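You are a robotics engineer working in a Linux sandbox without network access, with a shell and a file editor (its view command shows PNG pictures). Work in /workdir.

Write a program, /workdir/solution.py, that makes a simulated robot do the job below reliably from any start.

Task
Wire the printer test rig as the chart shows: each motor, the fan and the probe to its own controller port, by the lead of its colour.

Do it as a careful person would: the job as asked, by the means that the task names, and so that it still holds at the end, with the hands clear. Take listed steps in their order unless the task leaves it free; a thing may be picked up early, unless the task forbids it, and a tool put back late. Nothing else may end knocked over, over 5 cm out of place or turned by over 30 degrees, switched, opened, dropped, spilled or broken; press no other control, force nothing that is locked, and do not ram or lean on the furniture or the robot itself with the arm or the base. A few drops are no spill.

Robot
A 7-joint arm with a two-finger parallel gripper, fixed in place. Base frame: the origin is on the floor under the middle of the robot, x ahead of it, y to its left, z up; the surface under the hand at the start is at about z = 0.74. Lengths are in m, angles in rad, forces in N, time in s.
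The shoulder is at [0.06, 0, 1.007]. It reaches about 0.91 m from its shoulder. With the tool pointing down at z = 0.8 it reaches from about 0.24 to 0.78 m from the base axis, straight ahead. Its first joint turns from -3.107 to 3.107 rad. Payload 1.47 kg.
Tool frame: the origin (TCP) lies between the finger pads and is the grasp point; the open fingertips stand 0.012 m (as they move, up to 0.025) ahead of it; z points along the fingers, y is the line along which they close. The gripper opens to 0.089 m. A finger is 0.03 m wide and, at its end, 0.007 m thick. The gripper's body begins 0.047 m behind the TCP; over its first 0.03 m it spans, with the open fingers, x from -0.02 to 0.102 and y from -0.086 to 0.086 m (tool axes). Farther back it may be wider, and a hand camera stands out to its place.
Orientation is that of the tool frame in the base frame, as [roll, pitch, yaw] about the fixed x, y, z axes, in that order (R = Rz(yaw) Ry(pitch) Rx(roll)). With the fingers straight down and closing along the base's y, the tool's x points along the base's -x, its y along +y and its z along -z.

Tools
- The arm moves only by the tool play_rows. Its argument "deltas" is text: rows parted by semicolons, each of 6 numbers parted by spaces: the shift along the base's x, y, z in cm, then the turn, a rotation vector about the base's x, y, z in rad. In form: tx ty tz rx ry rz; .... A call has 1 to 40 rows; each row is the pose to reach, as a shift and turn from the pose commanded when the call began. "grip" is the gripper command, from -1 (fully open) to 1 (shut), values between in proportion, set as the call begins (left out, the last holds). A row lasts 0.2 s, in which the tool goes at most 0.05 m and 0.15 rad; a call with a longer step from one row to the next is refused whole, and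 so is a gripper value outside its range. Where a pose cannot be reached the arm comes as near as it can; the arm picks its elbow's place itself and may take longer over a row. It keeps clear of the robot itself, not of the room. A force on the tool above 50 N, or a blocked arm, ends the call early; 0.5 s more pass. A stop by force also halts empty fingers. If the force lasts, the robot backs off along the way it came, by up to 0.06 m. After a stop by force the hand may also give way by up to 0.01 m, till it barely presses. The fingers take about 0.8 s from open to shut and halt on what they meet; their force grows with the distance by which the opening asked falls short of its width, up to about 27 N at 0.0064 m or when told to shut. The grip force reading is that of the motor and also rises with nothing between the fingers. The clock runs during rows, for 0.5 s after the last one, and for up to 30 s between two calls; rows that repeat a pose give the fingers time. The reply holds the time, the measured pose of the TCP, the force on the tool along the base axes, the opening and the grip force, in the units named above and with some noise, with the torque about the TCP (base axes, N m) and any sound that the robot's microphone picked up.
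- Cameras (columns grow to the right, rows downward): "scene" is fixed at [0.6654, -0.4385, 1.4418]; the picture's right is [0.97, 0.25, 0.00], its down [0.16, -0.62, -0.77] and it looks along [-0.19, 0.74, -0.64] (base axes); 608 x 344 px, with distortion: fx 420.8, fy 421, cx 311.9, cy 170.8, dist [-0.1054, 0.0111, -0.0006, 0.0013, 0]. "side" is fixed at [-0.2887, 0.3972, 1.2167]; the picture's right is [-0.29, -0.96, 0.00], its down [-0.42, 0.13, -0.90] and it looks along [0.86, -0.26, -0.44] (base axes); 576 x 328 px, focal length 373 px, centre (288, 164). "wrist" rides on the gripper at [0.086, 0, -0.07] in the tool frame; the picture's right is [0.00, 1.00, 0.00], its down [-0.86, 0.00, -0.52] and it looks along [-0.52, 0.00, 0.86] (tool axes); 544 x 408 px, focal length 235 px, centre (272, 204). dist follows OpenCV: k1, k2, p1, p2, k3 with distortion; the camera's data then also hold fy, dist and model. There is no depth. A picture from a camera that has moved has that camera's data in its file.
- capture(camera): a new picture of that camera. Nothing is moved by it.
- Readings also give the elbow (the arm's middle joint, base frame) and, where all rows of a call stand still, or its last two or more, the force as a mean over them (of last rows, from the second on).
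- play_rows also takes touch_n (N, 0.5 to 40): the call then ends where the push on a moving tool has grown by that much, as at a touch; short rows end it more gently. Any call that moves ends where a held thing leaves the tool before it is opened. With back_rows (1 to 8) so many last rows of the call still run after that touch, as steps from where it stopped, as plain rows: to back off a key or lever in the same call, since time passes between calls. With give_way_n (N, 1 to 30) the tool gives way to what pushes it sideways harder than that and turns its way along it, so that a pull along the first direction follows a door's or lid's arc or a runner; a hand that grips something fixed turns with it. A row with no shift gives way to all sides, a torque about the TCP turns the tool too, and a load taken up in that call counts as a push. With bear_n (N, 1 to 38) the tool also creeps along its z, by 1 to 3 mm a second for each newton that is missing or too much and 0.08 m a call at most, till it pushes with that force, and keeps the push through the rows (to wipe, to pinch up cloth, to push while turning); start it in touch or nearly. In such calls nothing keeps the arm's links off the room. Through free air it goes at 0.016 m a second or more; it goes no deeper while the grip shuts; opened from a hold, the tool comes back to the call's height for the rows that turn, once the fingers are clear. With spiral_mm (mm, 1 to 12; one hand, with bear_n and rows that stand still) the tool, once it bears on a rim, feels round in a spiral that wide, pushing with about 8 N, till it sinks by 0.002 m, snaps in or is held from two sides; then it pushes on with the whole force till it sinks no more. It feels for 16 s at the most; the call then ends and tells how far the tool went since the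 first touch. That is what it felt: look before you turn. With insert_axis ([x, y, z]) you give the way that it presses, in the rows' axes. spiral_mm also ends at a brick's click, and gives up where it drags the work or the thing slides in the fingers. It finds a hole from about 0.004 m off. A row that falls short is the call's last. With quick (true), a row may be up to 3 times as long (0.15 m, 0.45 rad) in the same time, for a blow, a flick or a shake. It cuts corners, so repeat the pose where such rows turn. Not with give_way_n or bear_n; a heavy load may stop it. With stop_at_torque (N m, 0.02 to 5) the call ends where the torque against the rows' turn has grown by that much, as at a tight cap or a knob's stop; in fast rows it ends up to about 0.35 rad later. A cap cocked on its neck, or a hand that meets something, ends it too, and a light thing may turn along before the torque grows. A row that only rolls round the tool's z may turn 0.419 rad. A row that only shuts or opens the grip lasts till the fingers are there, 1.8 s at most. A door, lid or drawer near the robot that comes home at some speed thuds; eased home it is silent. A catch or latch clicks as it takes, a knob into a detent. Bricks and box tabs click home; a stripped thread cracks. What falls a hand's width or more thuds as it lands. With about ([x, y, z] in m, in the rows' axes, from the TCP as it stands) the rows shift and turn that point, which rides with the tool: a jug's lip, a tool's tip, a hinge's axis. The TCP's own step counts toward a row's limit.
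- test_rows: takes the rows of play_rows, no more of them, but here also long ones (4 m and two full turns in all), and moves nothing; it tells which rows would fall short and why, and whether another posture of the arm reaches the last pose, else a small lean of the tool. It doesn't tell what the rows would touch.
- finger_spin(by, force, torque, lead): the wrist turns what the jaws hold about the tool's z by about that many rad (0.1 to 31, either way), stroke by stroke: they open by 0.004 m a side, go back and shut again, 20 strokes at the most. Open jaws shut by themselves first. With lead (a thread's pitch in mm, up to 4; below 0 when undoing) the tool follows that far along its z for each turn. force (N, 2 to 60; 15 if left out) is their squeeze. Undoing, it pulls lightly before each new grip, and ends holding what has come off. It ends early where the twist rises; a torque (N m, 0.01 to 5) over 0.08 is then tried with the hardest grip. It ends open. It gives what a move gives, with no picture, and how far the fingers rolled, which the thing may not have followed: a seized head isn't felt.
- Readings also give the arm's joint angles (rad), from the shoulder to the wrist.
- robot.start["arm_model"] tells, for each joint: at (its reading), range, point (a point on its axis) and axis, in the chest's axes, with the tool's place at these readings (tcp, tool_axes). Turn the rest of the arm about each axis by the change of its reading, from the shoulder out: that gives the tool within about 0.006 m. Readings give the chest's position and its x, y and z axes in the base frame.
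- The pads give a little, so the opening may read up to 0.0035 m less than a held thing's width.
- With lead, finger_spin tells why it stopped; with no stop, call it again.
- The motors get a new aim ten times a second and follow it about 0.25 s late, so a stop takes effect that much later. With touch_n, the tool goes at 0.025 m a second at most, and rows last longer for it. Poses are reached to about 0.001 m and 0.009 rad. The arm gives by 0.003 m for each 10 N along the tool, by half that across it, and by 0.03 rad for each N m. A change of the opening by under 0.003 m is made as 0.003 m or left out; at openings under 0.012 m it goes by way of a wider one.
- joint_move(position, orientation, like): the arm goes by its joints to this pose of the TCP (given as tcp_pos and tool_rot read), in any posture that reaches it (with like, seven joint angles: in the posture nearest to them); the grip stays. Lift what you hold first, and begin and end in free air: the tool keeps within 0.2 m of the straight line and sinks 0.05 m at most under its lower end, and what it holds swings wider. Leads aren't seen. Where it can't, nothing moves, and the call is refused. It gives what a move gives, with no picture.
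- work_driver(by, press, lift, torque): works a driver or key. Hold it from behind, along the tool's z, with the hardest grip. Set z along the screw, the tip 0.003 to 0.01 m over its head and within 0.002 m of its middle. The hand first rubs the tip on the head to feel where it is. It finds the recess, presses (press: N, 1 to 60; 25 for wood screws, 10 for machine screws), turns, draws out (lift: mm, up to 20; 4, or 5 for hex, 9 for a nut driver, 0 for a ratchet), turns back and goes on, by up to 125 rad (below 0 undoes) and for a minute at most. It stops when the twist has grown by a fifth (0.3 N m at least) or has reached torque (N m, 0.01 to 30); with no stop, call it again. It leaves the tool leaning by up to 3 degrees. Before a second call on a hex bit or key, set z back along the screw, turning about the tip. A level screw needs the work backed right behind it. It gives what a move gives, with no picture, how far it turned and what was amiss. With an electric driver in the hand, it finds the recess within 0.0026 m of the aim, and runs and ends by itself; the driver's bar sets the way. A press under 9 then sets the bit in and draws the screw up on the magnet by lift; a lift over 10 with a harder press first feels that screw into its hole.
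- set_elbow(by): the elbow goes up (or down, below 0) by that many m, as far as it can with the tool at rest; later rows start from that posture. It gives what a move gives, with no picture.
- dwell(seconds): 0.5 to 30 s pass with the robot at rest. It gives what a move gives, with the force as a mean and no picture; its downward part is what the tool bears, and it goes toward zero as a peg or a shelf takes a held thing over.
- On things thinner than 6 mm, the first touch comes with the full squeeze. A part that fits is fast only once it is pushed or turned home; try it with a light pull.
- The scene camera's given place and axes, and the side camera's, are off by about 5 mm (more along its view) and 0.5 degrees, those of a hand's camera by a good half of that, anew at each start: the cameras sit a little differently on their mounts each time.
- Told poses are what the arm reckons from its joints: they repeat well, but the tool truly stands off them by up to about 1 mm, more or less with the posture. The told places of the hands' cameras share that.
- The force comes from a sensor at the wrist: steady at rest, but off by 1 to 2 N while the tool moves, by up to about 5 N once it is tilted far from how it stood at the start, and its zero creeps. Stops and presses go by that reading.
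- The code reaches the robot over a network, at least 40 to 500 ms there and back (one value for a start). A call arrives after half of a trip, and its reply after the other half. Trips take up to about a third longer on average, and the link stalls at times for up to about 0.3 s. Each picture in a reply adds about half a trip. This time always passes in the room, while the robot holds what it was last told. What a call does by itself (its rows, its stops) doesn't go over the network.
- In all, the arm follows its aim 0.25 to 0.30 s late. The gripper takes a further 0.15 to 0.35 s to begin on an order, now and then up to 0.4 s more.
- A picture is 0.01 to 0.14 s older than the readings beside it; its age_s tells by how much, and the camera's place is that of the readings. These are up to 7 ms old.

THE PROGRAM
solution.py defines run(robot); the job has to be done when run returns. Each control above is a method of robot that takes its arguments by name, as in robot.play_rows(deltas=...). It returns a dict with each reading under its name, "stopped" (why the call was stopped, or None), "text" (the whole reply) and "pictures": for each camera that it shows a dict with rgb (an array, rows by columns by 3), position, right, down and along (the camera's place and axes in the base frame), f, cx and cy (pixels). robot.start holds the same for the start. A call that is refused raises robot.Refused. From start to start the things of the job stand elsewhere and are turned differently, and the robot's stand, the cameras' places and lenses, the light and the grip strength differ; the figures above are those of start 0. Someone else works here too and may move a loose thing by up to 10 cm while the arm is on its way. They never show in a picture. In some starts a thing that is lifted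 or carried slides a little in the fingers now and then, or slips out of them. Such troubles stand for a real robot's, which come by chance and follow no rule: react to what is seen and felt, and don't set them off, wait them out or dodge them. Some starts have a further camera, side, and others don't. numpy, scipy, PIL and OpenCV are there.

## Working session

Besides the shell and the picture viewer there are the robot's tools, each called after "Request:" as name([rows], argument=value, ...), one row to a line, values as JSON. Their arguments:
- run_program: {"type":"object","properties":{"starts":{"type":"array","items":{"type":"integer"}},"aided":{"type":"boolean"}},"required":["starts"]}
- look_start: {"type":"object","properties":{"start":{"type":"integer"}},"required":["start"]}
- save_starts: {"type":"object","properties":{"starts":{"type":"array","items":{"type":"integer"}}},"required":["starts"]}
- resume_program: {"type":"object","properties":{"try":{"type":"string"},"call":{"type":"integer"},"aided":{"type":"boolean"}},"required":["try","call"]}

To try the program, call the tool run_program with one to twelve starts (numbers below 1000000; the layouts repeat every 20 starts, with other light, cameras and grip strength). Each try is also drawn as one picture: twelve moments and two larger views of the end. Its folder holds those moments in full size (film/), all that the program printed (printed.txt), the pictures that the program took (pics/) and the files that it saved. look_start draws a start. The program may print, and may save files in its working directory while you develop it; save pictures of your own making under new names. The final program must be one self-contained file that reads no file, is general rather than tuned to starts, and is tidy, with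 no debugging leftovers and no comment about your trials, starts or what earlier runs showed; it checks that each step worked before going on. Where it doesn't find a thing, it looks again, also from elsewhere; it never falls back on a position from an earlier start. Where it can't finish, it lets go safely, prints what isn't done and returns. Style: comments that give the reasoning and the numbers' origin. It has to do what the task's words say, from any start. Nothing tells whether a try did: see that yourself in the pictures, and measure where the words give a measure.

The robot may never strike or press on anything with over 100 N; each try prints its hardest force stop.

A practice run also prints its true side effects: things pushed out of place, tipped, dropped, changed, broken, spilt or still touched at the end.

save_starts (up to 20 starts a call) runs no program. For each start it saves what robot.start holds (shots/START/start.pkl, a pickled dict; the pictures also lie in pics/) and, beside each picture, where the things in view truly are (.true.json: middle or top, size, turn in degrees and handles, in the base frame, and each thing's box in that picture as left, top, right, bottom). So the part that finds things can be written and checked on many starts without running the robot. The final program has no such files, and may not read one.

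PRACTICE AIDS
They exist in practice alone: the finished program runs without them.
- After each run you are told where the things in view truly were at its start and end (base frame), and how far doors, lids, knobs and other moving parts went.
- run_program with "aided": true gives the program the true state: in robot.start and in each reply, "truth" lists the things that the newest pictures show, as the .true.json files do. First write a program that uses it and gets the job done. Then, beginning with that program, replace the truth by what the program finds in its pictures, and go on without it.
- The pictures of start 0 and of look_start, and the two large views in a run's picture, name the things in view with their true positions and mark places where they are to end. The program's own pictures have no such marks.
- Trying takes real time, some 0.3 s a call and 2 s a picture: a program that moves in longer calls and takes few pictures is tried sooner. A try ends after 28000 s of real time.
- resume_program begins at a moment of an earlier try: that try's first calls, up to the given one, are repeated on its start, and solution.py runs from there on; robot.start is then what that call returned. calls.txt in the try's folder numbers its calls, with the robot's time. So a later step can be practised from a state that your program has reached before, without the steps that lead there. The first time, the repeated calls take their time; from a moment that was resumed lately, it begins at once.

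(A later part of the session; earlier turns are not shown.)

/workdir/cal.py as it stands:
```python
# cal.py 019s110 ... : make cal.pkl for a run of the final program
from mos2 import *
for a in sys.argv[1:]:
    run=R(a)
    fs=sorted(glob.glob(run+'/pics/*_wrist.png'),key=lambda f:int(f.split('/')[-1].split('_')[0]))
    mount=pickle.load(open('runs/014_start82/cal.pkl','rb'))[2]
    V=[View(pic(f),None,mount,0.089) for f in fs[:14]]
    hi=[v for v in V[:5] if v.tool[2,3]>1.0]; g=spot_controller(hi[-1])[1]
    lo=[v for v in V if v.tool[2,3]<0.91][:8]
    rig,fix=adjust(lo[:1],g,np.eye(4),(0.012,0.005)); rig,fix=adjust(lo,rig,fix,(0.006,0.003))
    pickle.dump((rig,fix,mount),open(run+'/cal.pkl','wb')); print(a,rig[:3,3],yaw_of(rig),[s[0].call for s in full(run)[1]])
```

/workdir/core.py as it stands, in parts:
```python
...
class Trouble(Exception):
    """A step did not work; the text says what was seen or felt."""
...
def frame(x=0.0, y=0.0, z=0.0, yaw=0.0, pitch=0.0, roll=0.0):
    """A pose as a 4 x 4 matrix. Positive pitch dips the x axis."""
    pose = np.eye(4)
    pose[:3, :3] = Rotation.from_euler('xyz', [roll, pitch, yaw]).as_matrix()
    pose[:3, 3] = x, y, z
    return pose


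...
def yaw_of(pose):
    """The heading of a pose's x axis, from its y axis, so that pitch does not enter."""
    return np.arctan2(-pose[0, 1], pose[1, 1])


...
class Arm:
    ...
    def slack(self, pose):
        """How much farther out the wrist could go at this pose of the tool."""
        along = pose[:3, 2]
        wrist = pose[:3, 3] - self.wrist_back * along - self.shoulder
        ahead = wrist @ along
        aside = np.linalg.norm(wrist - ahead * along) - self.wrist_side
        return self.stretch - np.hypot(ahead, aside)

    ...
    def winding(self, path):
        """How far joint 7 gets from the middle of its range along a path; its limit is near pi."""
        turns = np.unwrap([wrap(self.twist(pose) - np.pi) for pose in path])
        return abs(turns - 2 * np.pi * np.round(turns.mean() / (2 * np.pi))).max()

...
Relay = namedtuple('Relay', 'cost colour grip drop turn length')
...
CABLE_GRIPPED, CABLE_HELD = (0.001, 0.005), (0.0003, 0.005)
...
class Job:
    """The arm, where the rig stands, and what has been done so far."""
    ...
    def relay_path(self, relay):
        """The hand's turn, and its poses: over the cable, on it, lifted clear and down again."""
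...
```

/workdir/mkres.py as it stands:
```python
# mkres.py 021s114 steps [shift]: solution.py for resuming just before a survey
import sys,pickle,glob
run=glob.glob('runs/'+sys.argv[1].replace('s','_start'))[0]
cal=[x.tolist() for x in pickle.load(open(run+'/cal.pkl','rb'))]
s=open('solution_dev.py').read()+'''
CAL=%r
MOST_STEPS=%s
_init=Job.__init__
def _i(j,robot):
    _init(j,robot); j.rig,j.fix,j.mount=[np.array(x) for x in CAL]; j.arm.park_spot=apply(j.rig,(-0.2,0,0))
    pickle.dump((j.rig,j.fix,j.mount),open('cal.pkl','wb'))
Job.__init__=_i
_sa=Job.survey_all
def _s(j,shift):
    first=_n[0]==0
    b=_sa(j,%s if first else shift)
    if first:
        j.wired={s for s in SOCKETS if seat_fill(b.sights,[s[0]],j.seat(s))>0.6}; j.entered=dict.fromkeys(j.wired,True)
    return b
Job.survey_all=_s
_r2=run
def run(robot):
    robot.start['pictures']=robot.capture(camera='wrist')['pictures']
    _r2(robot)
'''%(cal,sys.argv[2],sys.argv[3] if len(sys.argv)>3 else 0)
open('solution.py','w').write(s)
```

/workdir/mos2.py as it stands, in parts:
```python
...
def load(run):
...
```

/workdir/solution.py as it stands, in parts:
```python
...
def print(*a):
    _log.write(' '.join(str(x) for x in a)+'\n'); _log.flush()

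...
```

View /workdir/runs/022_start114/film.png

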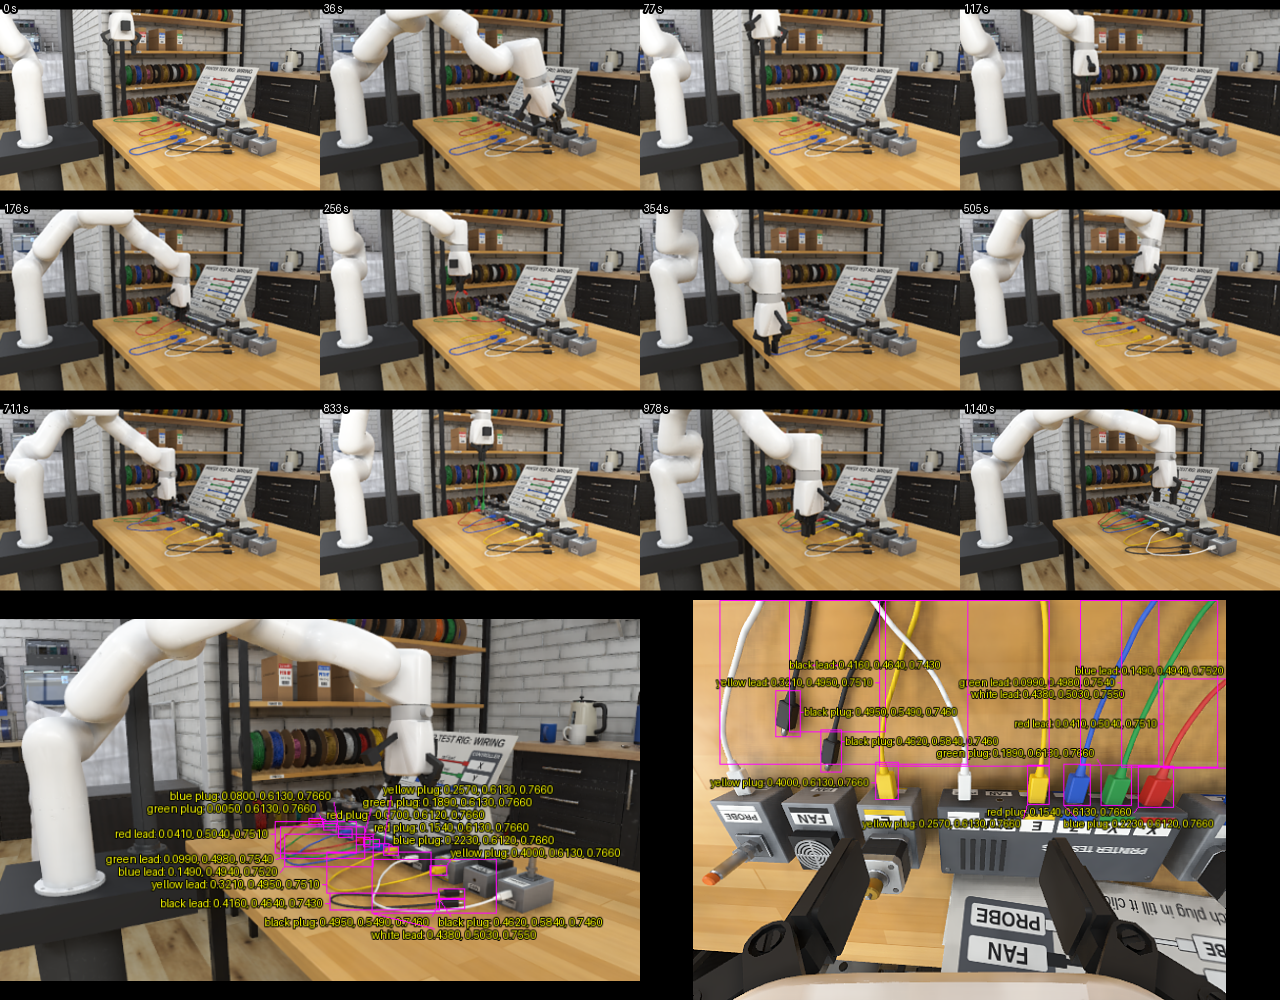

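```bash
cd /workdir && python3 mkres.py 021s114 2 -0.04 && cat >> solution.py <<'E'
_c=Job.carry; _k=[0]
def _carry(j,colour,target,openings):
    _c(j,colour,target,openings)
    if openings==CABLE_HELD and _k[0]==0:
        _k[0]=1; raise Trouble('test abort')
Job.carry=_carry
def _wl(j,relay): raise Trouble('test end')
Job.wire_laid=_wl
E
python3 - <<'E'
import pickle, numpy as np
from core import *
st=pickle.load(open('shots/0/start.pkl','rb'))
class Rb: start=st
j=Job(Rb()); j.rig=frame(0.57,-0.09,0.74)
n=[0]
def prep(path):
    n[0]+=1
    print(n[0],'winding %.2f'%j.arm.winding(path),[int(round(np.degrees(yaw_of(p)))) for p in path],[round(j.arm.slack(p),2) for p in path]); return False
j.arm.prepare=prep
try: j.relay_path(Relay(0,'yellow',frame(-0.122,-0.154,0,np.radians(161)),frame(-0.325,-0.07),np.radians(80),0.229))
except Trouble as t: print(t)
E
```

```text
1 winding 1.63 [-119, -119, -119, 80, 80, 80, 80, 80] [np.float64(0.26), np.float64(0.27), np.float64(0.16), np.float64(0.17), np.float64(0.26), np.float64(0.37), np.float64(0.44), np.float64(0.48)]
2 winding 4.77 [61, 61, 61, -100, -100, -100, -100, -100] [np.float64(0.26), np.float64(0.27), np.float64(0.16), np.float64(0.17), np.float64(0.26), np.float64(0.37), np.float64(0.44), np.float64(0.48)]
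3 winding 2.11 [61, 61, 61, 160, -100, -100, -100, -100, -100] [np.float64(0.26), np.float64(0.27), np.float64(0.16), np.float64(0.17), np.float64(0.17), np.float64(0.26), np.float64(0.37), np.float64(0.44), np.float64(0.48)]
4 winding 4.66 [-119, -119, -119, -20, 80, 80, 80, 80, 80] [np.float64(0.26), np.float64(0.27), np.float64(0.16), np.float64(0.17), np.float64(0.17), np.float64(0.26), np.float64(0.37), np.float64(0.44), np.float64(0.48)]
no posture lifts the lead
```

Request:
resume_program(try="021_start114", call=315)

```text
start 114: the program ran to its end; ended at 784 s after 88 calls; force stops 0; side effects: none; picture: runs/024_start114/film.png
truly, at the start (base frame, m): red lead middle [0.161, 0.465, 0.743]; red plug middle [0.107, 0.577, 0.746], turned 15.0 degrees; red plug middle [0.153, 0.589, 0.746], turned 15.0 degrees; green lead middle [-0.043, 0.437, 0.743]; green plug middle [-0.005, 0.557, 0.746], turned -29.0 degrees; green plug middle [0.037, 0.533, 0.746], turned -29.0 degrees; blue lead middle [0.322, 0.365, 0.743]; blue plug middle [0.284, 0.484, 0.746], turned 7.0 degrees; blue plug middle [0.332, 0.49, 0.746], turned 7.0 degrees; yellow lead middle [0.245, 0.439, 0.743]; yellow plug middle [0.226, 0.561, 0.746], turned 2.0 degrees; yellow plug middle [0.274, 0.562, 0.746], turned 2.0 degrees; black lead middle [0.408, 0.474, 0.745]; black plug middle [0.463, 0.585, 0.746], turned -38.0 degrees; black plug middle [0.501, 0.555, 0.746], turned -35.0 degrees; white lead middle [0.395, 0.458, 0.743]
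truly, at the end (base frame, m): red lead middle [0.042, 0.504, 0.752]; red plug middle [-0.07, 0.612, 0.766], turned 2.0 degrees; red plug middle [0.154, 0.613, 0.766], turned -2.0 degrees; green lead middle [0.099, 0.374, 0.748]; green plug middle [0.042, 0.497, 0.746], turned -1.0 degrees; green plug middle [0.144, 0.493, 0.746], turned 8.0 degrees; blue lead middle [0.131, 0.379, 0.746]; blue plug middle [0.115, 0.47, 0.75], turned -22.0 degrees; blue plug middle [0.191, 0.52, 0.746], turned -8.0 degrees; yellow lead middle [0.321, 0.495, 0.752]; yellow plug middle [0.257, 0.613, 0.766], turned 0.0 degrees; yellow plug middle [0.4, 0.613, 0.766], turned 1.0 degrees; black lead middle [0.41, 0.472, 0.745]; black plug middle [0.463, 0.584, 0.746], turned -38.0 degrees; black plug middle [0.501, 0.555, 0.746], turned -36.0 degrees; white lead middle [0.395, 0.458, 0.743]
```

```bash
cd /workdir && cut -c1-130 runs/024_start114/log.txt; python3 mos2.py 024s114:0,1; cp final.py solution.py; python3 -m pyflakes final.py 2>&1 | head
```

```text
SURVEY 0 621 call 22 0.9 0.9 0.0 0.0 0.0 0.0 1.0 1.0 0.0 0.0 0.0 0.0
LAY blue bend 103 [-0.285  0.109] -2 -> [-0.295  0.11 ] 0 0.223 cost 0.43
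  cable 0.0036
Looking again: test abort.
SURVEY 1 714 call 66 *0.9 *0.9 0.0 0.0 0.0 0.0 *1.0 *0.9 0.0 0.0 0.0 0.0
LAY green bend 81 [-0.254  0.327] -29 -> [-0.315  0.14 ] 0 0.223 cost 0.46
  cable 0.0036
Looking again: test end.
Not done: the green lead is not home in the Y port.
Not done: the green lead is not home in the Y device.
Not done: the blue lead is not home in the Z port.
Not done: the blue lead is not home in the Z device.
Not done: the black lead is not home in the FAN port.
Not done: the black lead is not home in the FAN device.
Not done: the white lead is not home in the PROBE port.
Not done: the white lead is not home in the PROBE device.
DONE
python3.13: No module named pyflakes
```

View /workdir/v/a.png

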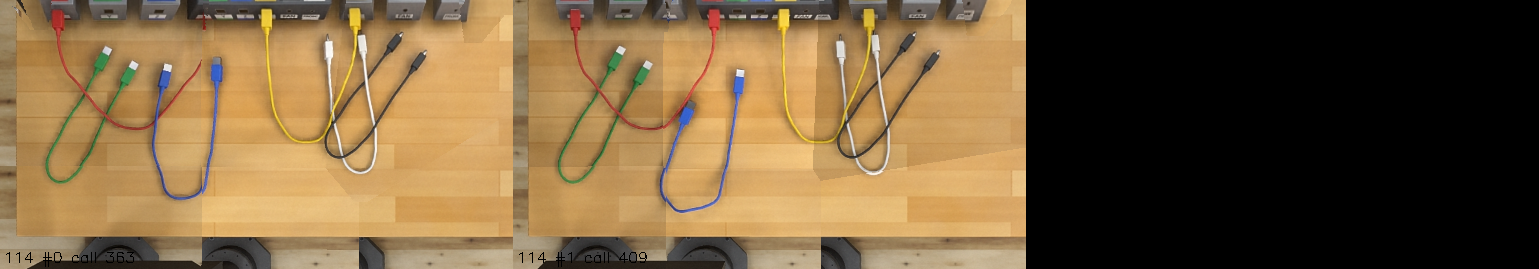

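```bash
cd /workdir && cp final.py final_v6.py && cmp final.py solution.py && grep -nE "open\(|pickle|truth|import " solution.py && wc -l solution.py
```

```text
2:from collections import namedtuple
3:from itertools import cycle
5:import cv2
6:import numpy as np
7:from scipy.optimize import least_squares
8:from scipy.spatial.transform import Rotation
1471 solution.py
```

Request:
run_program(starts=[152,153,154,155,156,157,158,159,160,161,162,163])

```text
start 152: the program ran to its end; ended at 1191 s after 714 calls; force stops 0; side effects: none; picture: runs/025_start152/film.png
truly, at the start (base frame, m): red lead middle [0.326, 0.084, 0.743]; red plug middle [0.445, 0.122, 0.746], turned -84.0 degrees; red plug middle [0.45, 0.074, 0.746], turned -84.0 degrees; green lead middle [0.311, 0.178, 0.743]; green plug middle [0.43, 0.216, 0.746], turned -83.0 degrees; green plug middle [0.436, 0.169, 0.746], turned -83.0 degrees; blue lead middle [0.324, -0.182, 0.745]; blue plug middle [0.412, -0.093, 0.746], turned -55.0 degrees; blue plug middle [0.439, -0.132, 0.746], turned -54.0 degrees; yellow lead middle [0.422, -0.152, 0.746]; yellow plug middle [0.532, -0.079, 0.746], turned -67.0 degrees; yellow plug middle [0.535, -0.126, 0.746], turned -62.0 degrees; black lead middle [0.397, -0.281, 0.743]; black plug middle [0.508, -0.335, 0.746], turned -127.0 degrees; black plug middle [0.479, -0.374, 0.746], turned -127.0 degrees; white lead middle [0.414, -0.186, 0.744]
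truly, at the end (base frame, m): red lead middle [0.454, 0.104, 0.753]; red plug middle [0.563, 0.22, 0.766], turned -89.0 degrees; red plug middle [0.563, -0.005, 0.766], turned -91.0 degrees; green lead middle [0.448, 0.053, 0.752]; green plug middle [0.563, 0.145, 0.766], turned -89.0 degrees; green plug middle [0.563, -0.039, 0.766], turned -91.0 degrees; blue lead middle [0.444, -0.003, 0.754]; blue plug middle [0.563, 0.07, 0.766], turned -90.0 degrees; blue plug middle [0.563, -0.073, 0.766], turned -91.0 degrees; yellow lead middle [0.445, -0.183, 0.756]; yellow plug middle [0.563, -0.25, 0.766], turned 90.0 degrees; yellow plug middle [0.563, -0.107, 0.766], turned 90.0 degrees; black lead middle [0.492, -0.196, 0.768]; black plug middle [0.561, -0.14, 0.767], turned -92.0 degrees; black plug middle [0.56, -0.325, 0.766], turned -92.0 degrees; white lead middle [0.454, -0.29, 0.753]
Looking again: the plug is no longer where it was.
All six leads are wired: twelve plugs clicked home and are seen in their sockets.

start 153: the program ran to its end; ended at 1092 s after 607 calls; force stops 0; side effects: none; picture: runs/025_start153/film.png
truly, at the start (base frame, m): red lead middle [0.446, -0.021, 0.743]; red plug middle [0.566, -0.054, 0.746], turned -116.0 degrees; red plug middle [0.545, -0.097, 0.746], turned -116.0 degrees; green lead middle [0.379, 0.084, 0.743]; green plug middle [0.499, 0.048, 0.746], turned -118.0 degrees; green plug middle [0.477, 0.006, 0.746], turned -118.0 degrees; blue lead middle [0.43, -0.335, 0.743]; blue plug middle [0.549, -0.325, 0.746], turned -89.0 degrees; blue plug middle [0.549, -0.373, 0.746], turned -88.0 degrees; yellow lead middle [0.36, -0.194, 0.743]; yellow plug middle [0.485, -0.193, 0.746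], turned -101.0 degrees; yellow plug middle [0.477, -0.24, 0.746], turned -101.0 degrees; black lead middle [0.469, -0.455, 0.743]; black plug middle [0.591, -0.473, 0.746], turned -110.0 degrees; black plug middle [0.575, -0.518, 0.746], turned -110.0 degrees; white lead middle [0.371, -0.33, 0.743]
truly, at the end (base frame, m): red lead middle [0.504, -0.044, 0.752]; red plug middle [0.613, 0.069, 0.766], turned -88.0 degrees; red plug middle [0.613, -0.155, 0.766], turned -91.0 degrees; green lead middle [0.498, -0.097, 0.752]; green plug middle [0.613, -0.005, 0.766], turned -88.0 degrees; green plug middle [0.613, -0.189, 0.766], turned -90.0 degrees; blue lead middle [0.496, -0.14, 0.753]; blue plug middle [0.613, -0.08, 0.766], turned -89.0 degrees; blue plug middle [0.613, -0.223, 0.766], turned -90.0 degrees; yellow lead middle [0.495, -0.33, 0.753]; yellow plug middle [0.613, -0.257, 0.766], turned -89.0 degrees; yellow plug middle [0.613, -0.4, 0.766], turned -90.0 degrees; black lead middle [0.498, -0.383, 0.751]; black plug middle [0.611, -0.291, 0.766], turned -89.0 degrees; black plug middle [0.611, -0.475, 0.766], turned -91.0 degrees; white lead middle [0.504, -0.438, 0.753]
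All six leads are wired: twelve plugs clicked home and are seen in their sockets.

start 154: the program ran to its end; ended at 1533 s after 749 calls; force stops 1, the hardest at 58 N; side effects: none; picture: runs/025_start154/film.png
truly, at the start (base frame, m): red lead middle [0.161, 0.465, 0.743]; red plug middle [0.107, 0.577, 0.746], turned 15.0 degrees; red plug middle [0.153, 0.589, 0.746], turned 15.0 degrees; green lead middle [-0.043, 0.437, 0.743]; green plug middle [-0.005, 0.557, 0.746], turned -29.0 degrees; green plug middle [0.037, 0.533, 0.746], turned -29.0 degrees; blue lead middle [0.322, 0.365, 0.743]; blue plug middle [0.284, 0.484, 0.746], turned 7.0 degrees; blue plug middle [0.332, 0.49, 0.746], turned 7.0 degrees; yellow lead middle [0.245, 0.439, 0.743]; yellow plug middle [0.226, 0.561, 0.746], turned 2.0 degrees; yellow plug middle [0.274, 0.562, 0.746], turned 2.0 degrees; black lead middle [0.408, 0.474, 0.745]; black plug middle [0.463, 0.585, 0.746], turned -38.0 degrees; black plug middle [0.501, 0.555, 0.746], turned -35.0 degrees; white lead middle [0.395, 0.458, 0.743]
truly, at the end (base frame, m): red lead middle [0.041, 0.504, 0.751]; red plug middle [-0.07, 0.613, 0.766], turned 2.0 degrees; red plug middle [0.154, 0.612, 0.766], turned -2.0 degrees; green lead middle [0.129, 0.527, 0.762]; green plug middle [0.005, 0.613, 0.766], turned 2.0 degrees; green plug middle [0.189, 0.613, 0.766], turned -1.0 degrees; blue lead middle [0.15, 0.494, 0.754]; blue plug middle [0.08, 0.614, 0.766], turned 0.0 degrees; blue plug middle [0.223, 0.613, 0.766], turned 0.0 degrees; yellow lead middle [0.322, 0.495, 0.751]; yellow plug middle [0.257, 0.613, 0.766], turned 2.0 degrees; yellow plug middle [0.4, 0.614, 0.766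], turned 0.0 degrees; black lead middle [0.385, 0.498, 0.754]; black plug middle [0.291, 0.612, 0.766], turned 0.0 degrees; black plug middle [0.475, 0.612, 0.767], turned 0.0 degrees; white lead middle [0.437, 0.504, 0.753]
Looking again: no posture carries the plug to its socket.
Looking again: the fingers landed on something.
Looking again: stopped in free air: stopped in row 4: the force on the tool passed its limit at 58 N (the readings are from after the stop); the commanded pose is now the measured one.
All six leads are wired: twelve plugs clicked home and are seen in their sockets.

start 155: the program ran to its end; ended at 1119 s after 604 calls; force stops 0; side effects: none; picture: runs/025_start155/film.png
truly, at the start (base frame, m): red lead middle [0.405, 0.296, 0.743]; red plug middle [0.486, 0.391, 0.746], turned -52.0 degrees; red plug middle [0.516, 0.354, 0.746], turned -52.0 degrees; green lead middle [0.315, 0.404, 0.743]; green plug middle [0.386, 0.508, 0.746], turned -45.0 degrees; green plug middle [0.42, 0.474, 0.746], turned -45.0 degrees; blue lead middle [0.534, 0.173, 0.744]; blue plug middle [0.625, 0.259, 0.746], turned -58.0 degrees; blue plug middle [0.65, 0.218, 0.746], turned -58.0 degrees; yellow lead middle [0.494, 0.172, 0.743]; yellow plug middle [0.524, 0.293, 0.746], turned -24.0 degrees; yellow plug middle [0.567, 0.273, 0.746], turned -26.0 degrees; black lead middle [0.536, -0.069, 0.741]; black plug middle [0.607, 0.031, 0.746], turned -47.0 degrees; black plug middle [0.64, -0.004, 0.746], turned -47.0 degrees; white lead middle [0.587, 0.084, 0.743]
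truly, at the end (base frame, m): red lead middle [0.421, 0.361, 0.751]; red plug middle [0.42, 0.518, 0.766], turned -43.0 degrees; red plug middle [0.578, 0.359, 0.766], turned -48.0 degrees; green lead middle [0.456, 0.319, 0.752]; green plug middle [0.473, 0.465, 0.766], turned -44.0 degrees; green plug middle [0.602, 0.335, 0.766], turned -47.0 degrees; blue lead middle [0.491, 0.279, 0.753]; blue plug middle [0.526, 0.412, 0.766], turned -45.0 degrees; blue plug middle [0.627, 0.311, 0.766], turned -45.0 degrees; yellow lead middle [0.619, 0.152, 0.752]; yellow plug middle [0.651, 0.287, 0.766], turned -44.0 degrees; yellow plug middle [0.752, 0.186, 0.766], turned -45.0 degrees; black lead middle [0.659, 0.116, 0.751]; black plug middle [0.674, 0.262, 0.766], turned -45.0 degrees; black plug middle [0.803, 0.131, 0.766], turned -46.0 degrees; white lead middle [0.702, 0.081, 0.751]
All six leads are wired: twelve plugs clicked home and are seen in their sockets.

start 156: the program ran to its end; ended at 1123 s after 620 calls; force stops 0; side effects: none; picture: runs/025_start156/film.png
truly, at the start (base frame, m): red lead middle [0.228, 0.49, 0.743]; red plug middle [0.341, 0.545, 0.746], turned -75.0 degrees; red plug middle [0.353, 0.499, 0.746], turned -75.0 degrees; green lead middle [0.136, 0.538, 0.743]; green plug middle [0.22, 0.631, 0.746], turned -53.0 degrees; green plug middle [0.249, 0.593, 0.746], turned -53.0 degrees; blue lead middle [0.431, 0.358, 0.744]; blue plug middle [0.475, 0.462, 0.746], turned -41.0 degrees; blue plug middle [0.523, 0.456, 0.746], turned -40.0 degrees; yellow lead middle [0.395, 0.407, 0.743]; yellow plug middle [0.402, 0.532, 0.746], turned -16.0 degrees; yellow plug middle [0.446, 0.52, 0.746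], turned -15.0 degrees; black lead middle [0.541, 0.136, 0.743]; black plug middle [0.645, 0.201, 0.746], turned -69.0 degrees; black plug middle [0.662, 0.157, 0.746], turned -69.0 degrees; white lead middle [0.474, 0.244, 0.743]
truly, at the end (base frame, m): red lead middle [0.316, 0.538, 0.753]; red plug middle [0.314, 0.695, 0.766], turned -43.0 degrees; red plug middle [0.472, 0.536, 0.766], turned -46.0 degrees; green lead middle [0.352, 0.494, 0.751]; green plug middle [0.367, 0.642, 0.766], turned -44.0 degrees; green plug middle [0.496, 0.512, 0.766], turned -46.0 degrees; blue lead middle [0.386, 0.454, 0.754]; blue plug middle [0.419, 0.589, 0.766], turned -46.0 degrees; blue plug middle [0.521, 0.488, 0.766], turned -45.0 degrees; yellow lead middle [0.51, 0.33, 0.754]; yellow plug middle [0.544, 0.464, 0.766], turned -45.0 degrees; yellow plug middle [0.646, 0.362, 0.766], turned -44.0 degrees; black lead middle [0.553, 0.343, 0.767]; black plug middle [0.567, 0.438, 0.767], turned -45.0 degrees; black plug middle [0.697, 0.308, 0.766], turned -47.0 degrees; white lead middle [0.594, 0.258, 0.751]
All six leads are wired: twelve plugs clicked home and are seen in their sockets.

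start 157: the program ran to its end; ended at 1372 s after 641 calls; force stops 0; side effects: none; picture: runs/025_start157/film.png
truly, at the start (base frame, m): red lead middle [0.336, -0.119, 0.743]; red plug middle [0.46, -0.098, 0.746], turned -92.0 degrees; red plug middle [0.458, -0.146, 0.746], turned -92.0 degrees; green lead middle [0.475, -0.043, 0.743]; green plug middle [0.578, 0.025, 0.746], turned -65.0 degrees; green plug middle [0.598, -0.019, 0.746], turned -65.0 degrees; blue lead middle [0.466, -0.361, 0.743]; blue plug middle [0.592, -0.365, 0.746], turned -103.0 degrees; blue plug middle [0.581, -0.412, 0.746], turned -103.0 degrees; yellow lead middle [0.386, -0.24, 0.743]; yellow plug middle [0.505, -0.202, 0.746], turned -84.0 degrees; yellow plug middle [0.51, -0.25, 0.746], turned -84.0 degrees; black lead middle [0.381, -0.609, 0.744]; black plug middle [0.49, -0.552, 0.746], turned -71.0 degrees; black plug middle [0.504, -0.594, 0.746], turned -70.0 degrees; white lead middle [0.473, -0.568, 0.743]
truly, at the end (base frame, m): red lead middle [0.504, -0.091, 0.754]; red plug middle [0.613, 0.02, 0.766], turned -90.0 degrees; red plug middle [0.613, -0.205, 0.766], turned -91.0 degrees; green lead middle [0.498, -0.145, 0.752]; green plug middle [0.613, -0.055, 0.766], turned -89.0 degrees; green plug middle [0.613, -0.239, 0.766], turned -92.0 degrees; blue lead middle [0.494, -0.199, 0.752]; blue plug middle [0.613, -0.13, 0.766], turned -90.0 degrees; blue plug middle [0.613, -0.273, 0.766], turned -91.0 degrees; yellow lead middle [0.495, -0.378, 0.753]; yellow plug middle [0.613, -0.307, 0.766], turned -90.0 degrees; yellow plug middle [0.613, -0.45, 0.766], turned -89.0 degrees; black lead middle [0.498, -0.434, 0.751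]; black plug middle [0.612, -0.341, 0.766], turned -89.0 degrees; black plug middle [0.611, -0.525, 0.766], turned -91.0 degrees; white lead middle [0.504, -0.487, 0.753]
Looking again: the lead has slipped out of the fingers.
All six leads are wired: twelve plugs clicked home and are seen in their sockets.

start 158: the program ran to its end; ended at 4121 s after 2051 calls; force stops 0; side effects: none; picture: runs/025_start158/film.png
truly, at the start (base frame, m): red lead middle [0.346, 0.277, 0.745]; red plug middle [0.417, 0.379, 0.746], turned -49.0 degrees; red plug middle [0.452, 0.345, 0.746], turned -46.0 degrees; green lead middle [0.305, 0.365, 0.743]; green plug middle [0.352, 0.484, 0.746], turned -30.0 degrees; green plug middle [0.385, 0.455, 0.746], turned -32.0 degrees; blue lead middle [0.476, 0.2, 0.743]; blue plug middle [0.565, 0.288, 0.746], turned -56.0 degrees; blue plug middle [0.592, 0.248, 0.746], turned -56.0 degrees; yellow lead middle [0.372, 0.341, 0.743]; yellow plug middle [0.461, 0.424, 0.746], turned -57.0 degrees; yellow plug middle [0.492, 0.387, 0.746], turned -59.0 degrees; black lead middle [0.54, -0.063, 0.741]; black plug middle [0.614, 0.035, 0.746], turned -48.0 degrees; black plug middle [0.646, -0.001, 0.746], turned -48.0 degrees; white lead middle [0.573, 0.152, 0.743]
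truly, at the end (base frame, m): red lead middle [0.387, 0.396, 0.77]; red plug middle [0.543, 0.395, 0.766], turned 135.0 degrees; red plug middle [0.384, 0.554, 0.766], turned 136.0 degrees; green lead middle [0.43, 0.355, 0.758]; green plug middle [0.438, 0.501, 0.766], turned -44.0 degrees; green plug middle [0.567, 0.37, 0.766], turned -45.0 degrees; blue lead middle [0.457, 0.314, 0.75]; blue plug middle [0.491, 0.447, 0.766], turned -44.0 degrees; blue plug middle [0.592, 0.347, 0.766], turned -45.0 degrees; yellow lead middle [0.578, 0.258, 0.76]; yellow plug middle [0.616, 0.322, 0.766], turned 136.0 degrees; yellow plug middle [0.716, 0.221, 0.766], turned 135.0 degrees; black lead middle [0.625, 0.15, 0.752]; black plug middle [0.638, 0.296, 0.765], turned -44.0 degrees; black plug middle [0.768, 0.167, 0.766], turned -46.0 degrees; white lead middle [0.666, 0.117, 0.751]
Looking again: the fingers landed on something.
Looking again: a plug is not to be seen.
Looking again: the lead is caught.
Looking again: the lead is caught.
Looking again: the lead is caught.
Looking again: the lead is caught.
Looking again: the fingers landed on something.
Looking again: the fingers did not get the plug alone.
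Looking again: the fingers did not get the plug alone.
Looking again: the fingers did not get the plug alone.
Looking again: the fingers did not get the plug alone.
Looking again: the fingers landed on something.
Looking again: the fingers did not get the plug alone.
Looking again: the fingers did not get the plug alone.
Looking again: the plug has fallen out of its socket.
Looking again: the lead is caught.
Looking again: the lead is caught.
Looking again: the lead is caught.
Looking again: the plug does not find its socket.
Looking again: the fingers did not get the cable alone.
Looking again: the lead is caught.
All six leads are wired: twelve plugs clicked home and are seen in their sockets.

start 159: the program ran to its end; ended at 1132 s after 593 calls; force stops 0; side effects: none; picture: runs/025_start159/film.png
truly, at the start (base frame, m): red lead middle [0.274, 0.31, 0.744]; red plug middle [0.368, 0.403, 0.746], turned -48.0 degrees; red plug middle [0.384, 0.353, 0.746], turned -53.0 degrees; green lead middle [0.305, 0.381, 0.743]; green plug middle [0.362, 0.481, 0.746], turned -26.0 degrees; green plug middle [0.405, 0.46, 0.746], turned -26.0 degrees; blue lead middle [0.551, 0.189, 0.743]; blue plug middle [0.62, 0.294, 0.746], turned -45.0 degrees; blue plug middle [0.655, 0.26, 0.746], turned -45.0 degrees; yellow lead middle [0.363, 0.241, 0.743]; yellow plug middle [0.468, 0.304, 0.746], turned -71.0 degrees; yellow plug middle [0.489, 0.261, 0.746], turned -74.0 degrees; black lead middle [0.637, 0.002, 0.744]; black plug middle [0.732, 0.081, 0.746], turned -61.0 degrees; black plug middle [0.755, 0.038, 0.746], turned -62.0 degrees; white lead middle [0.667, 0.08, 0.743]
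truly, at the end (base frame, m): red lead middle [0.387, 0.397, 0.753]; red plug middle [0.384, 0.554, 0.766], turned -43.0 degrees; red plug middle [0.543, 0.395, 0.766], turned -46.0 degrees; green lead middle [0.411, 0.369, 0.754]; green plug middle [0.437, 0.501, 0.766], turned -45.0 degrees; green plug middle [0.567, 0.37, 0.766], turned -45.0 degrees; blue lead middle [0.457, 0.313, 0.751]; blue plug middle [0.49, 0.448, 0.766], turned -44.0 degrees; blue plug middle [0.591, 0.347, 0.766], turned -46.0 degrees; yellow lead middle [0.582, 0.189, 0.751]; yellow plug middle [0.615, 0.323, 0.766], turned -46.0 degrees; yellow plug middle [0.717, 0.221, 0.766], turned -46.0 degrees; black lead middle [0.622, 0.153, 0.757]; black plug middle [0.768, 0.167, 0.766], turned 134.0 degrees; black plug middle [0.638, 0.297, 0.766], turned 135.0 degrees; white lead middle [0.666, 0.117, 0.753]
All six leads are wired: twelve plugs clicked home and are seen in their sockets.

start 160: the program ran to its end; ended at 1839 s after 1012 calls; force stops 0; side effects: none; picture: runs/025_start160/film.png
truly, at the start (base frame, m): red lead middle [0.369, 0.362, 0.743]; red plug middle [0.445, 0.466, 0.746], turned -61.0 degrees; red plug middle [0.468, 0.424, 0.746], turned -61.0 degrees; green lead middle [0.184, 0.345, 0.743]; green plug middle [0.298, 0.396, 0.746], turned -77.0 degrees; green plug middle [0.309, 0.349, 0.746], turned -77.0 degrees; blue lead middle [0.534, 0.111, 0.744]; blue plug middle [0.627, 0.201, 0.746], turned -56.0 degrees; blue plug middle [0.645, 0.156, 0.746], turned -50.0 degrees; yellow lead middle [0.434, 0.247, 0.743]; yellow plug middle [0.476, 0.365, 0.746], turned -31.0 degrees; yellow plug middle [0.518, 0.34, 0.746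], turned -31.0 degrees; black lead middle [0.613, 0.075, 0.744]; black plug middle [0.722, 0.133, 0.746], turned -70.0 degrees; black plug middle [0.736, 0.087, 0.746], turned -74.0 degrees; white lead middle [0.523, 0.219, 0.743]
truly, at the end (base frame, m): red lead middle [0.392, 0.392, 0.752]; red plug middle [0.384, 0.553, 0.766], turned -44.0 degrees; red plug middle [0.543, 0.395, 0.766], turned -47.0 degrees; green lead middle [0.421, 0.355, 0.752]; green plug middle [0.438, 0.5, 0.766], turned -44.0 degrees; green plug middle [0.567, 0.371, 0.766], turned -46.0 degrees; blue lead middle [0.456, 0.314, 0.753]; blue plug middle [0.491, 0.447, 0.766], turned -44.0 degrees; blue plug middle [0.592, 0.346, 0.766], turned -44.0 degrees; yellow lead middle [0.596, 0.181, 0.76]; yellow plug middle [0.615, 0.322, 0.766], turned -46.0 degrees; yellow plug middle [0.716, 0.221, 0.766], turned -46.0 degrees; black lead middle [0.628, 0.17, 0.772]; black plug middle [0.768, 0.167, 0.766], turned -47.0 degrees; black plug middle [0.638, 0.297, 0.766], turned 135.0 degrees; white lead middle [0.671, 0.113, 0.753]
Looking again: the fingers landed on something.
Looking again: a plug does not lie free.
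Looking again: the lead is caught.
Looking again: the lead is caught.
Looking again: the fingers did not get the cable alone.
Looking again: the fingers did not get the cable alone.
Looking again: the fingers did not get the cable alone.
Looking again: the fingers did not get the cable alone.
Looking again: the plug does not find its socket.
All six leads are wired: twelve plugs clicked home and are seen in their sockets.

start 161: the program ran to its end; ended at 1350 s after 606 calls; force stops 1, the hardest at 50 N; side effects: none; picture: runs/025_start161/film.png
truly, at the start (base frame, m): red lead middle [0.363, -0.014, 0.743]; red plug middle [0.474, 0.021, 0.746], turned -88.0 degrees; red plug middle [0.495, -0.023, 0.746], turned -90.0 degrees; green lead middle [0.365, 0.082, 0.743]; green plug middle [0.482, 0.141, 0.746], turned -70.0 degrees; green plug middle [0.484, 0.093, 0.746], turned -74.0 degrees; blue lead middle [0.431, -0.217, 0.743]; blue plug middle [0.556, -0.204, 0.746], turned -95.0 degrees; blue plug middle [0.552, -0.252, 0.746], turned -95.0 degrees; yellow lead middle [0.369, -0.089, 0.743]; yellow plug middle [0.494, -0.083, 0.746], turned -98.0 degrees; yellow plug middle [0.487, -0.13, 0.746], turned -98.0 degrees; black lead middle [0.395, -0.496, 0.743]; black plug middle [0.495, -0.423, 0.746], turned -65.0 degrees; black plug middle [0.515, -0.467, 0.746], turned -65.0 degrees; white lead middle [0.355, -0.363, 0.743]
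truly, at the end (base frame, m): red lead middle [0.503, 0.009, 0.755]; red plug middle [0.613, 0.12, 0.766], turned -89.0 degrees; red plug middle [0.613, -0.105, 0.766], turned -92.0 degrees; green lead middle [0.498, -0.047, 0.753]; green plug middle [0.613, 0.045, 0.766], turned -89.0 degrees; green plug middle [0.613, -0.139, 0.766], turned -92.0 degrees; blue lead middle [0.494, -0.1, 0.752]; blue plug middle [0.612, -0.03, 0.766], turned -89.0 degrees; blue plug middle [0.613, -0.173, 0.766], turned -92.0 degrees; yellow lead middle [0.495, -0.276, 0.754]; yellow plug middle [0.613, -0.207, 0.766], turned -89.0 degrees; yellow plug middle [0.613, -0.35, 0.766], turned -92.0 degrees; black lead middle [0.498, -0.333, 0.753]; black plug middle [0.611, -0.241, 0.766], turned -89.0 degrees; black plug middle [0.611, -0.425, 0.766], turned -91.0 degrees; white lead middle [0.503, -0.387, 0.752]
Looking again: the lead has slipped out of the fingers.
All six leads are wired: twelve plugs clicked home and are seen in their sockets.

start 162: the program ran to its end; ended at 1288 s after 710 calls; force stops 0; side effects: none; picture: runs/025_start162/film.png
truly, at the start (base frame, m): red lead middle [0.339, -0.13, 0.743]; red plug middle [0.463, -0.116, 0.746], turned -95.0 degrees; red plug middle [0.459, -0.164, 0.746], turned -95.0 degrees; green lead middle [0.284, -0.098, 0.744]; green plug middle [0.388, -0.029, 0.746], turned -68.0 degrees; green plug middle [0.407, -0.073, 0.746], turned -67.0 degrees; blue lead middle [0.379, -0.404, 0.743]; blue plug middle [0.48, -0.338, 0.746], turned -61.0 degrees; blue plug middle [0.504, -0.38, 0.746], turned -61.0 degrees; yellow lead middle [0.5, -0.161, 0.743]; yellow plug middle [0.594, -0.084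, 0.746], turned -97.0 degrees; yellow plug middle [0.587, -0.131, 0.746], turned -97.0 degrees; black lead middle [0.484, -0.654, 0.743]; black plug middle [0.572, -0.567, 0.746], turned -56.0 degrees; black plug middle [0.598, -0.607, 0.746], turned -56.0 degrees; white lead middle [0.338, -0.483, 0.743]
truly, at the end (base frame, m): red lead middle [0.504, -0.094, 0.753]; red plug middle [0.613, 0.02, 0.766], turned -89.0 degrees; red plug middle [0.613, -0.205, 0.766], turned -91.0 degrees; green lead middle [0.498, -0.147, 0.752]; green plug middle [0.613, -0.055, 0.766], turned -90.0 degrees; green plug middle [0.613, -0.239, 0.766], turned -91.0 degrees; blue lead middle [0.495, -0.188, 0.753]; blue plug middle [0.613, -0.13, 0.766], turned -90.0 degrees; blue plug middle [0.612, -0.273, 0.766], turned -91.0 degrees; yellow lead middle [0.502, -0.403, 0.752]; yellow plug middle [0.612, -0.307, 0.766], turned -91.0 degrees; yellow plug middle [0.613, -0.449, 0.766], turned -92.0 degrees; black lead middle [0.498, -0.432, 0.756]; black plug middle [0.612, -0.341, 0.766], turned -90.0 degrees; black plug middle [0.611, -0.525, 0.767], turned -90.0 degrees; white lead middle [0.504, -0.488, 0.754]
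Looking again: the fingers landed on something.
Looking again: a plug does not lie free.
All six leads are wired: twelve plugs clicked home and are seen in their sockets.

start 163: the program ran to its end; ended at 1211 s after 584 calls; force stops 0; side effects: none; picture: runs/025_start163/film.png
truly, at the start (base frame, m): red lead middle [0.34, 0.125, 0.744]; red plug middle [0.453, 0.071, 0.746], turned -124.0 degrees; red plug middle [0.425, 0.032, 0.746], turned -129.0 degrees; green lead middle [0.391, 0.117, 0.744]; green plug middle [0.506, 0.165, 0.746], turned -79.0 degrees; green plug middle [0.516, 0.118, 0.746], turned -78.0 degrees; blue lead middle [0.395, -0.235, 0.743]; blue plug middle [0.499, -0.166, 0.746], turned -67.0 degrees; blue plug middle [0.517, -0.21, 0.746], turned -67.0 degrees; yellow lead middle [0.431, -0.003, 0.743]; yellow plug middle [0.542, 0.06, 0.746], turned -88.0 degrees; yellow plug middle [0.544, 0.012, 0.746], turned -88.0 degrees; black lead middle [0.297, -0.369, 0.743]; black plug middle [0.414, -0.327, 0.746], turned -82.0 degrees; black plug middle [0.421, -0.375, 0.746], turned -82.0 degrees; white lead middle [0.235, -0.146, 0.741]
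truly, at the end (base frame, m): red lead middle [0.454, 0.111, 0.753]; red plug middle [0.563, 0.22, 0.766], turned -88.0 degrees; red plug middle [0.563, -0.005, 0.766], turned -91.0 degrees; green lead middle [0.447, 0.054, 0.755]; green plug middle [0.562, 0.145, 0.766], turned -89.0 degrees; green plug middle [0.563, -0.039, 0.766], turned -90.0 degrees; blue lead middle [0.445, 0.001, 0.751]; blue plug middle [0.563, 0.07, 0.766], turned -89.0 degrees; blue plug middle [0.563, -0.073, 0.766], turned -92.0 degrees; yellow lead middle [0.448, -0.195, 0.753]; yellow plug middle [0.563, -0.107, 0.766], turned -91.0 degrees; yellow plug middle [0.563, -0.25, 0.766], turned -91.0 degrees; black lead middle [0.448, -0.232, 0.753]; black plug middle [0.561, -0.141, 0.767], turned -90.0 degrees; black plug middle [0.561, -0.325, 0.766], turned -91.0 degrees; white lead middle [0.453, -0.289, 0.752]
All six leads are wired: twelve plugs clicked home and are seen in their sockets.
```

```bash
cd /workdir && python3 cal.py 025s152 025s153 025s154 025s155 025s156 025s157 025s158 025s159 025s160 025s161 025s162 025s163 | cut -c1-260 && python3 mos2.py 025s152:99 025s153:99 025s154:99 025s155:99 025s156:99 025s157:99 025s158:99 025s159:99 025s160:99 025s161:99 025s162:99 025s163:99
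```

```text
025s152 [ 0.5685 -0.0925  0.7407] -0.001860112549299518 [36, 151, 270, 372, 492, 606, 653, 751]
025s153 [ 0.6188 -0.2374  0.7389] 0.0019034180543025948 [40, 150, 246, 346, 449, 544, 640]
025s154 [0.2387 0.6192 0.7397] 1.5713730310435088 [42, 134, 218, 272, 385, 486, 592, 687, 787]
025s155 [0.6433 0.3037 0.7393] 0.7853721809491304 [41, 141, 241, 342, 445, 543, 639]
025s156 [0.5363 0.4798 0.74  ] 0.7839570009159135 [41, 159, 256, 350, 449, 554]
025s157 [ 0.6199 -0.2918  0.7401] -0.0013844665871406518 [43, 160, 197, 296, 386, 494, 592, 682]
025s158 [0.6084 0.3396 0.7404] 0.7850868821260992 [43, 148, 237, 334, 456, 552, 632, 680, 716, 758, 790, 829, 868, 910, 939, 981, 1047, 1119, 1190, 1256, 1332, 1398, 1468, 1540, 1630, 1683, 1721, 1760, 1801, 1834, 1875, 1934, 1962, 1992, 2032, 2113]
025s159 [0.6084 0.3393 0.7398] 0.7868177945081045 [42, 146, 239, 329, 427, 527, 629]
025s160 [0.6079 0.339  0.74  ] 0.787766250809976 [42, 149, 231, 326, 397, 430, 471, 565, 631, 699, 730, 757, 783, 812, 838, 868, 954, 1057]
025s161 [ 0.6187 -0.1909  0.7406] -0.001516789525463535 [43, 154, 244, 348, 383, 473, 550, 646]
025s162 [ 0.6193 -0.2905  0.7398] -0.0018693685539456365 [36, 136, 179, 247, 354, 452, 547, 633, 663, 750]
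025s163 [ 0.5713 -0.091   0.7396] -0.0014321748309840939 [37, 143, 247, 341, 431, 534, 621]
```

View /workdir/v/a.png

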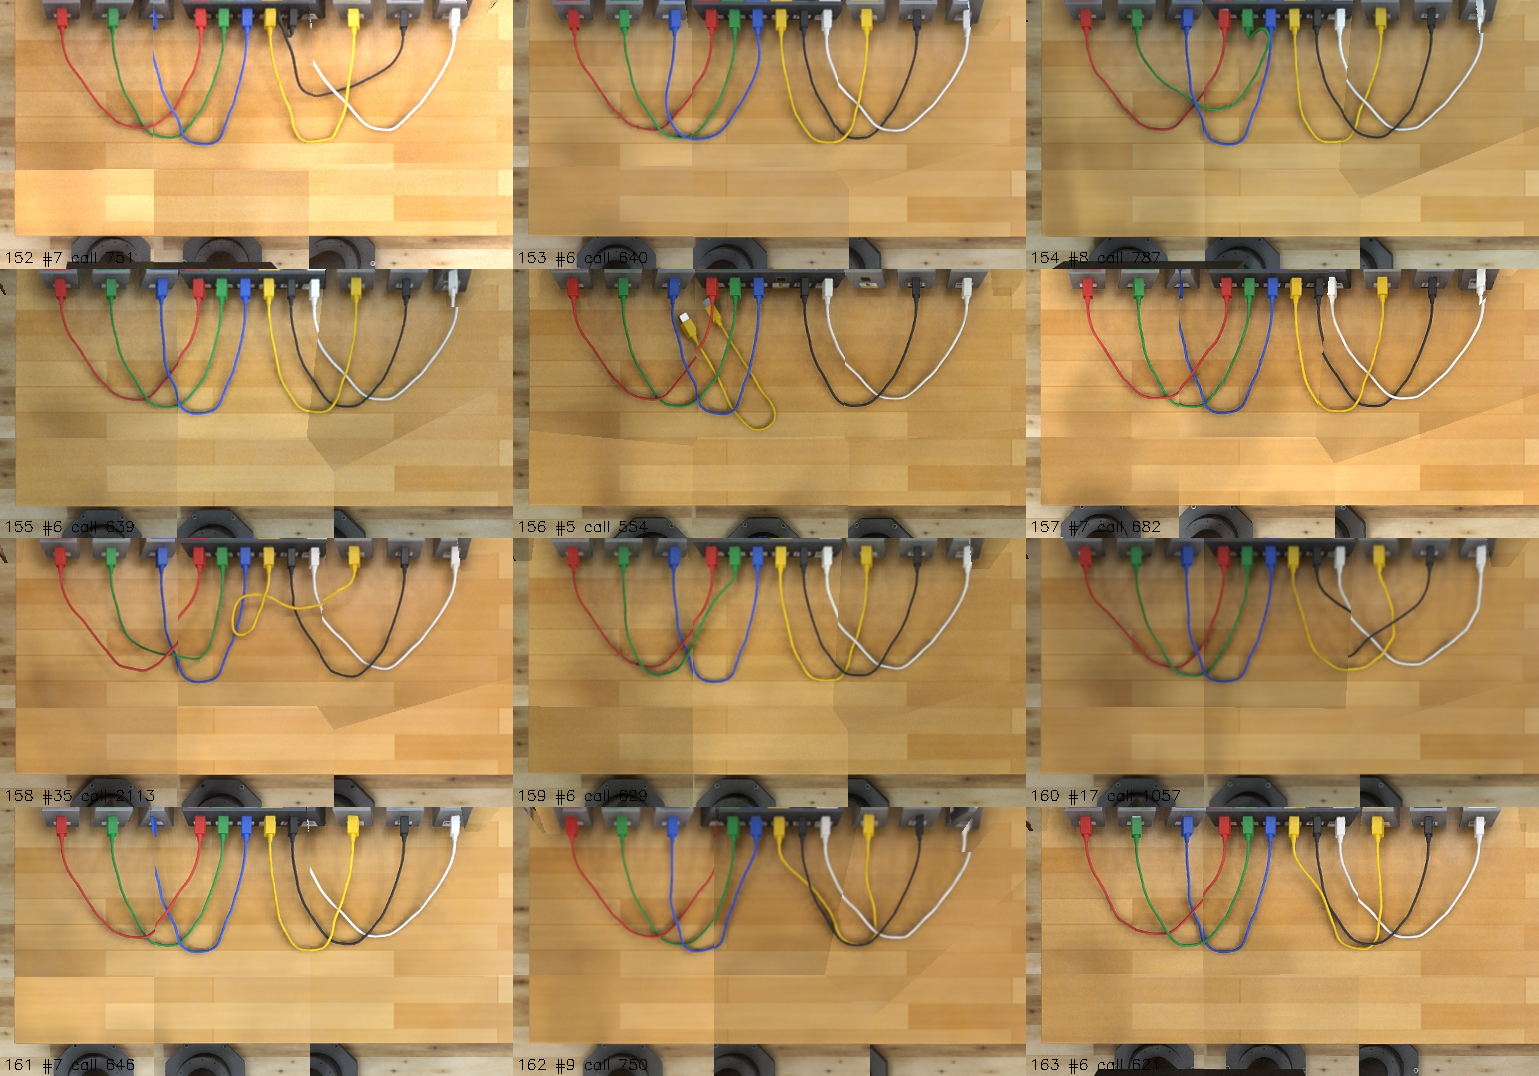

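```bash
cd /workdir && python3 mos2.py 025s158:3,4,5,6,7,9,11,13,15,16,17,18,20,23,24,25,27,29,31,33,34 
```

```text
(no output)
```

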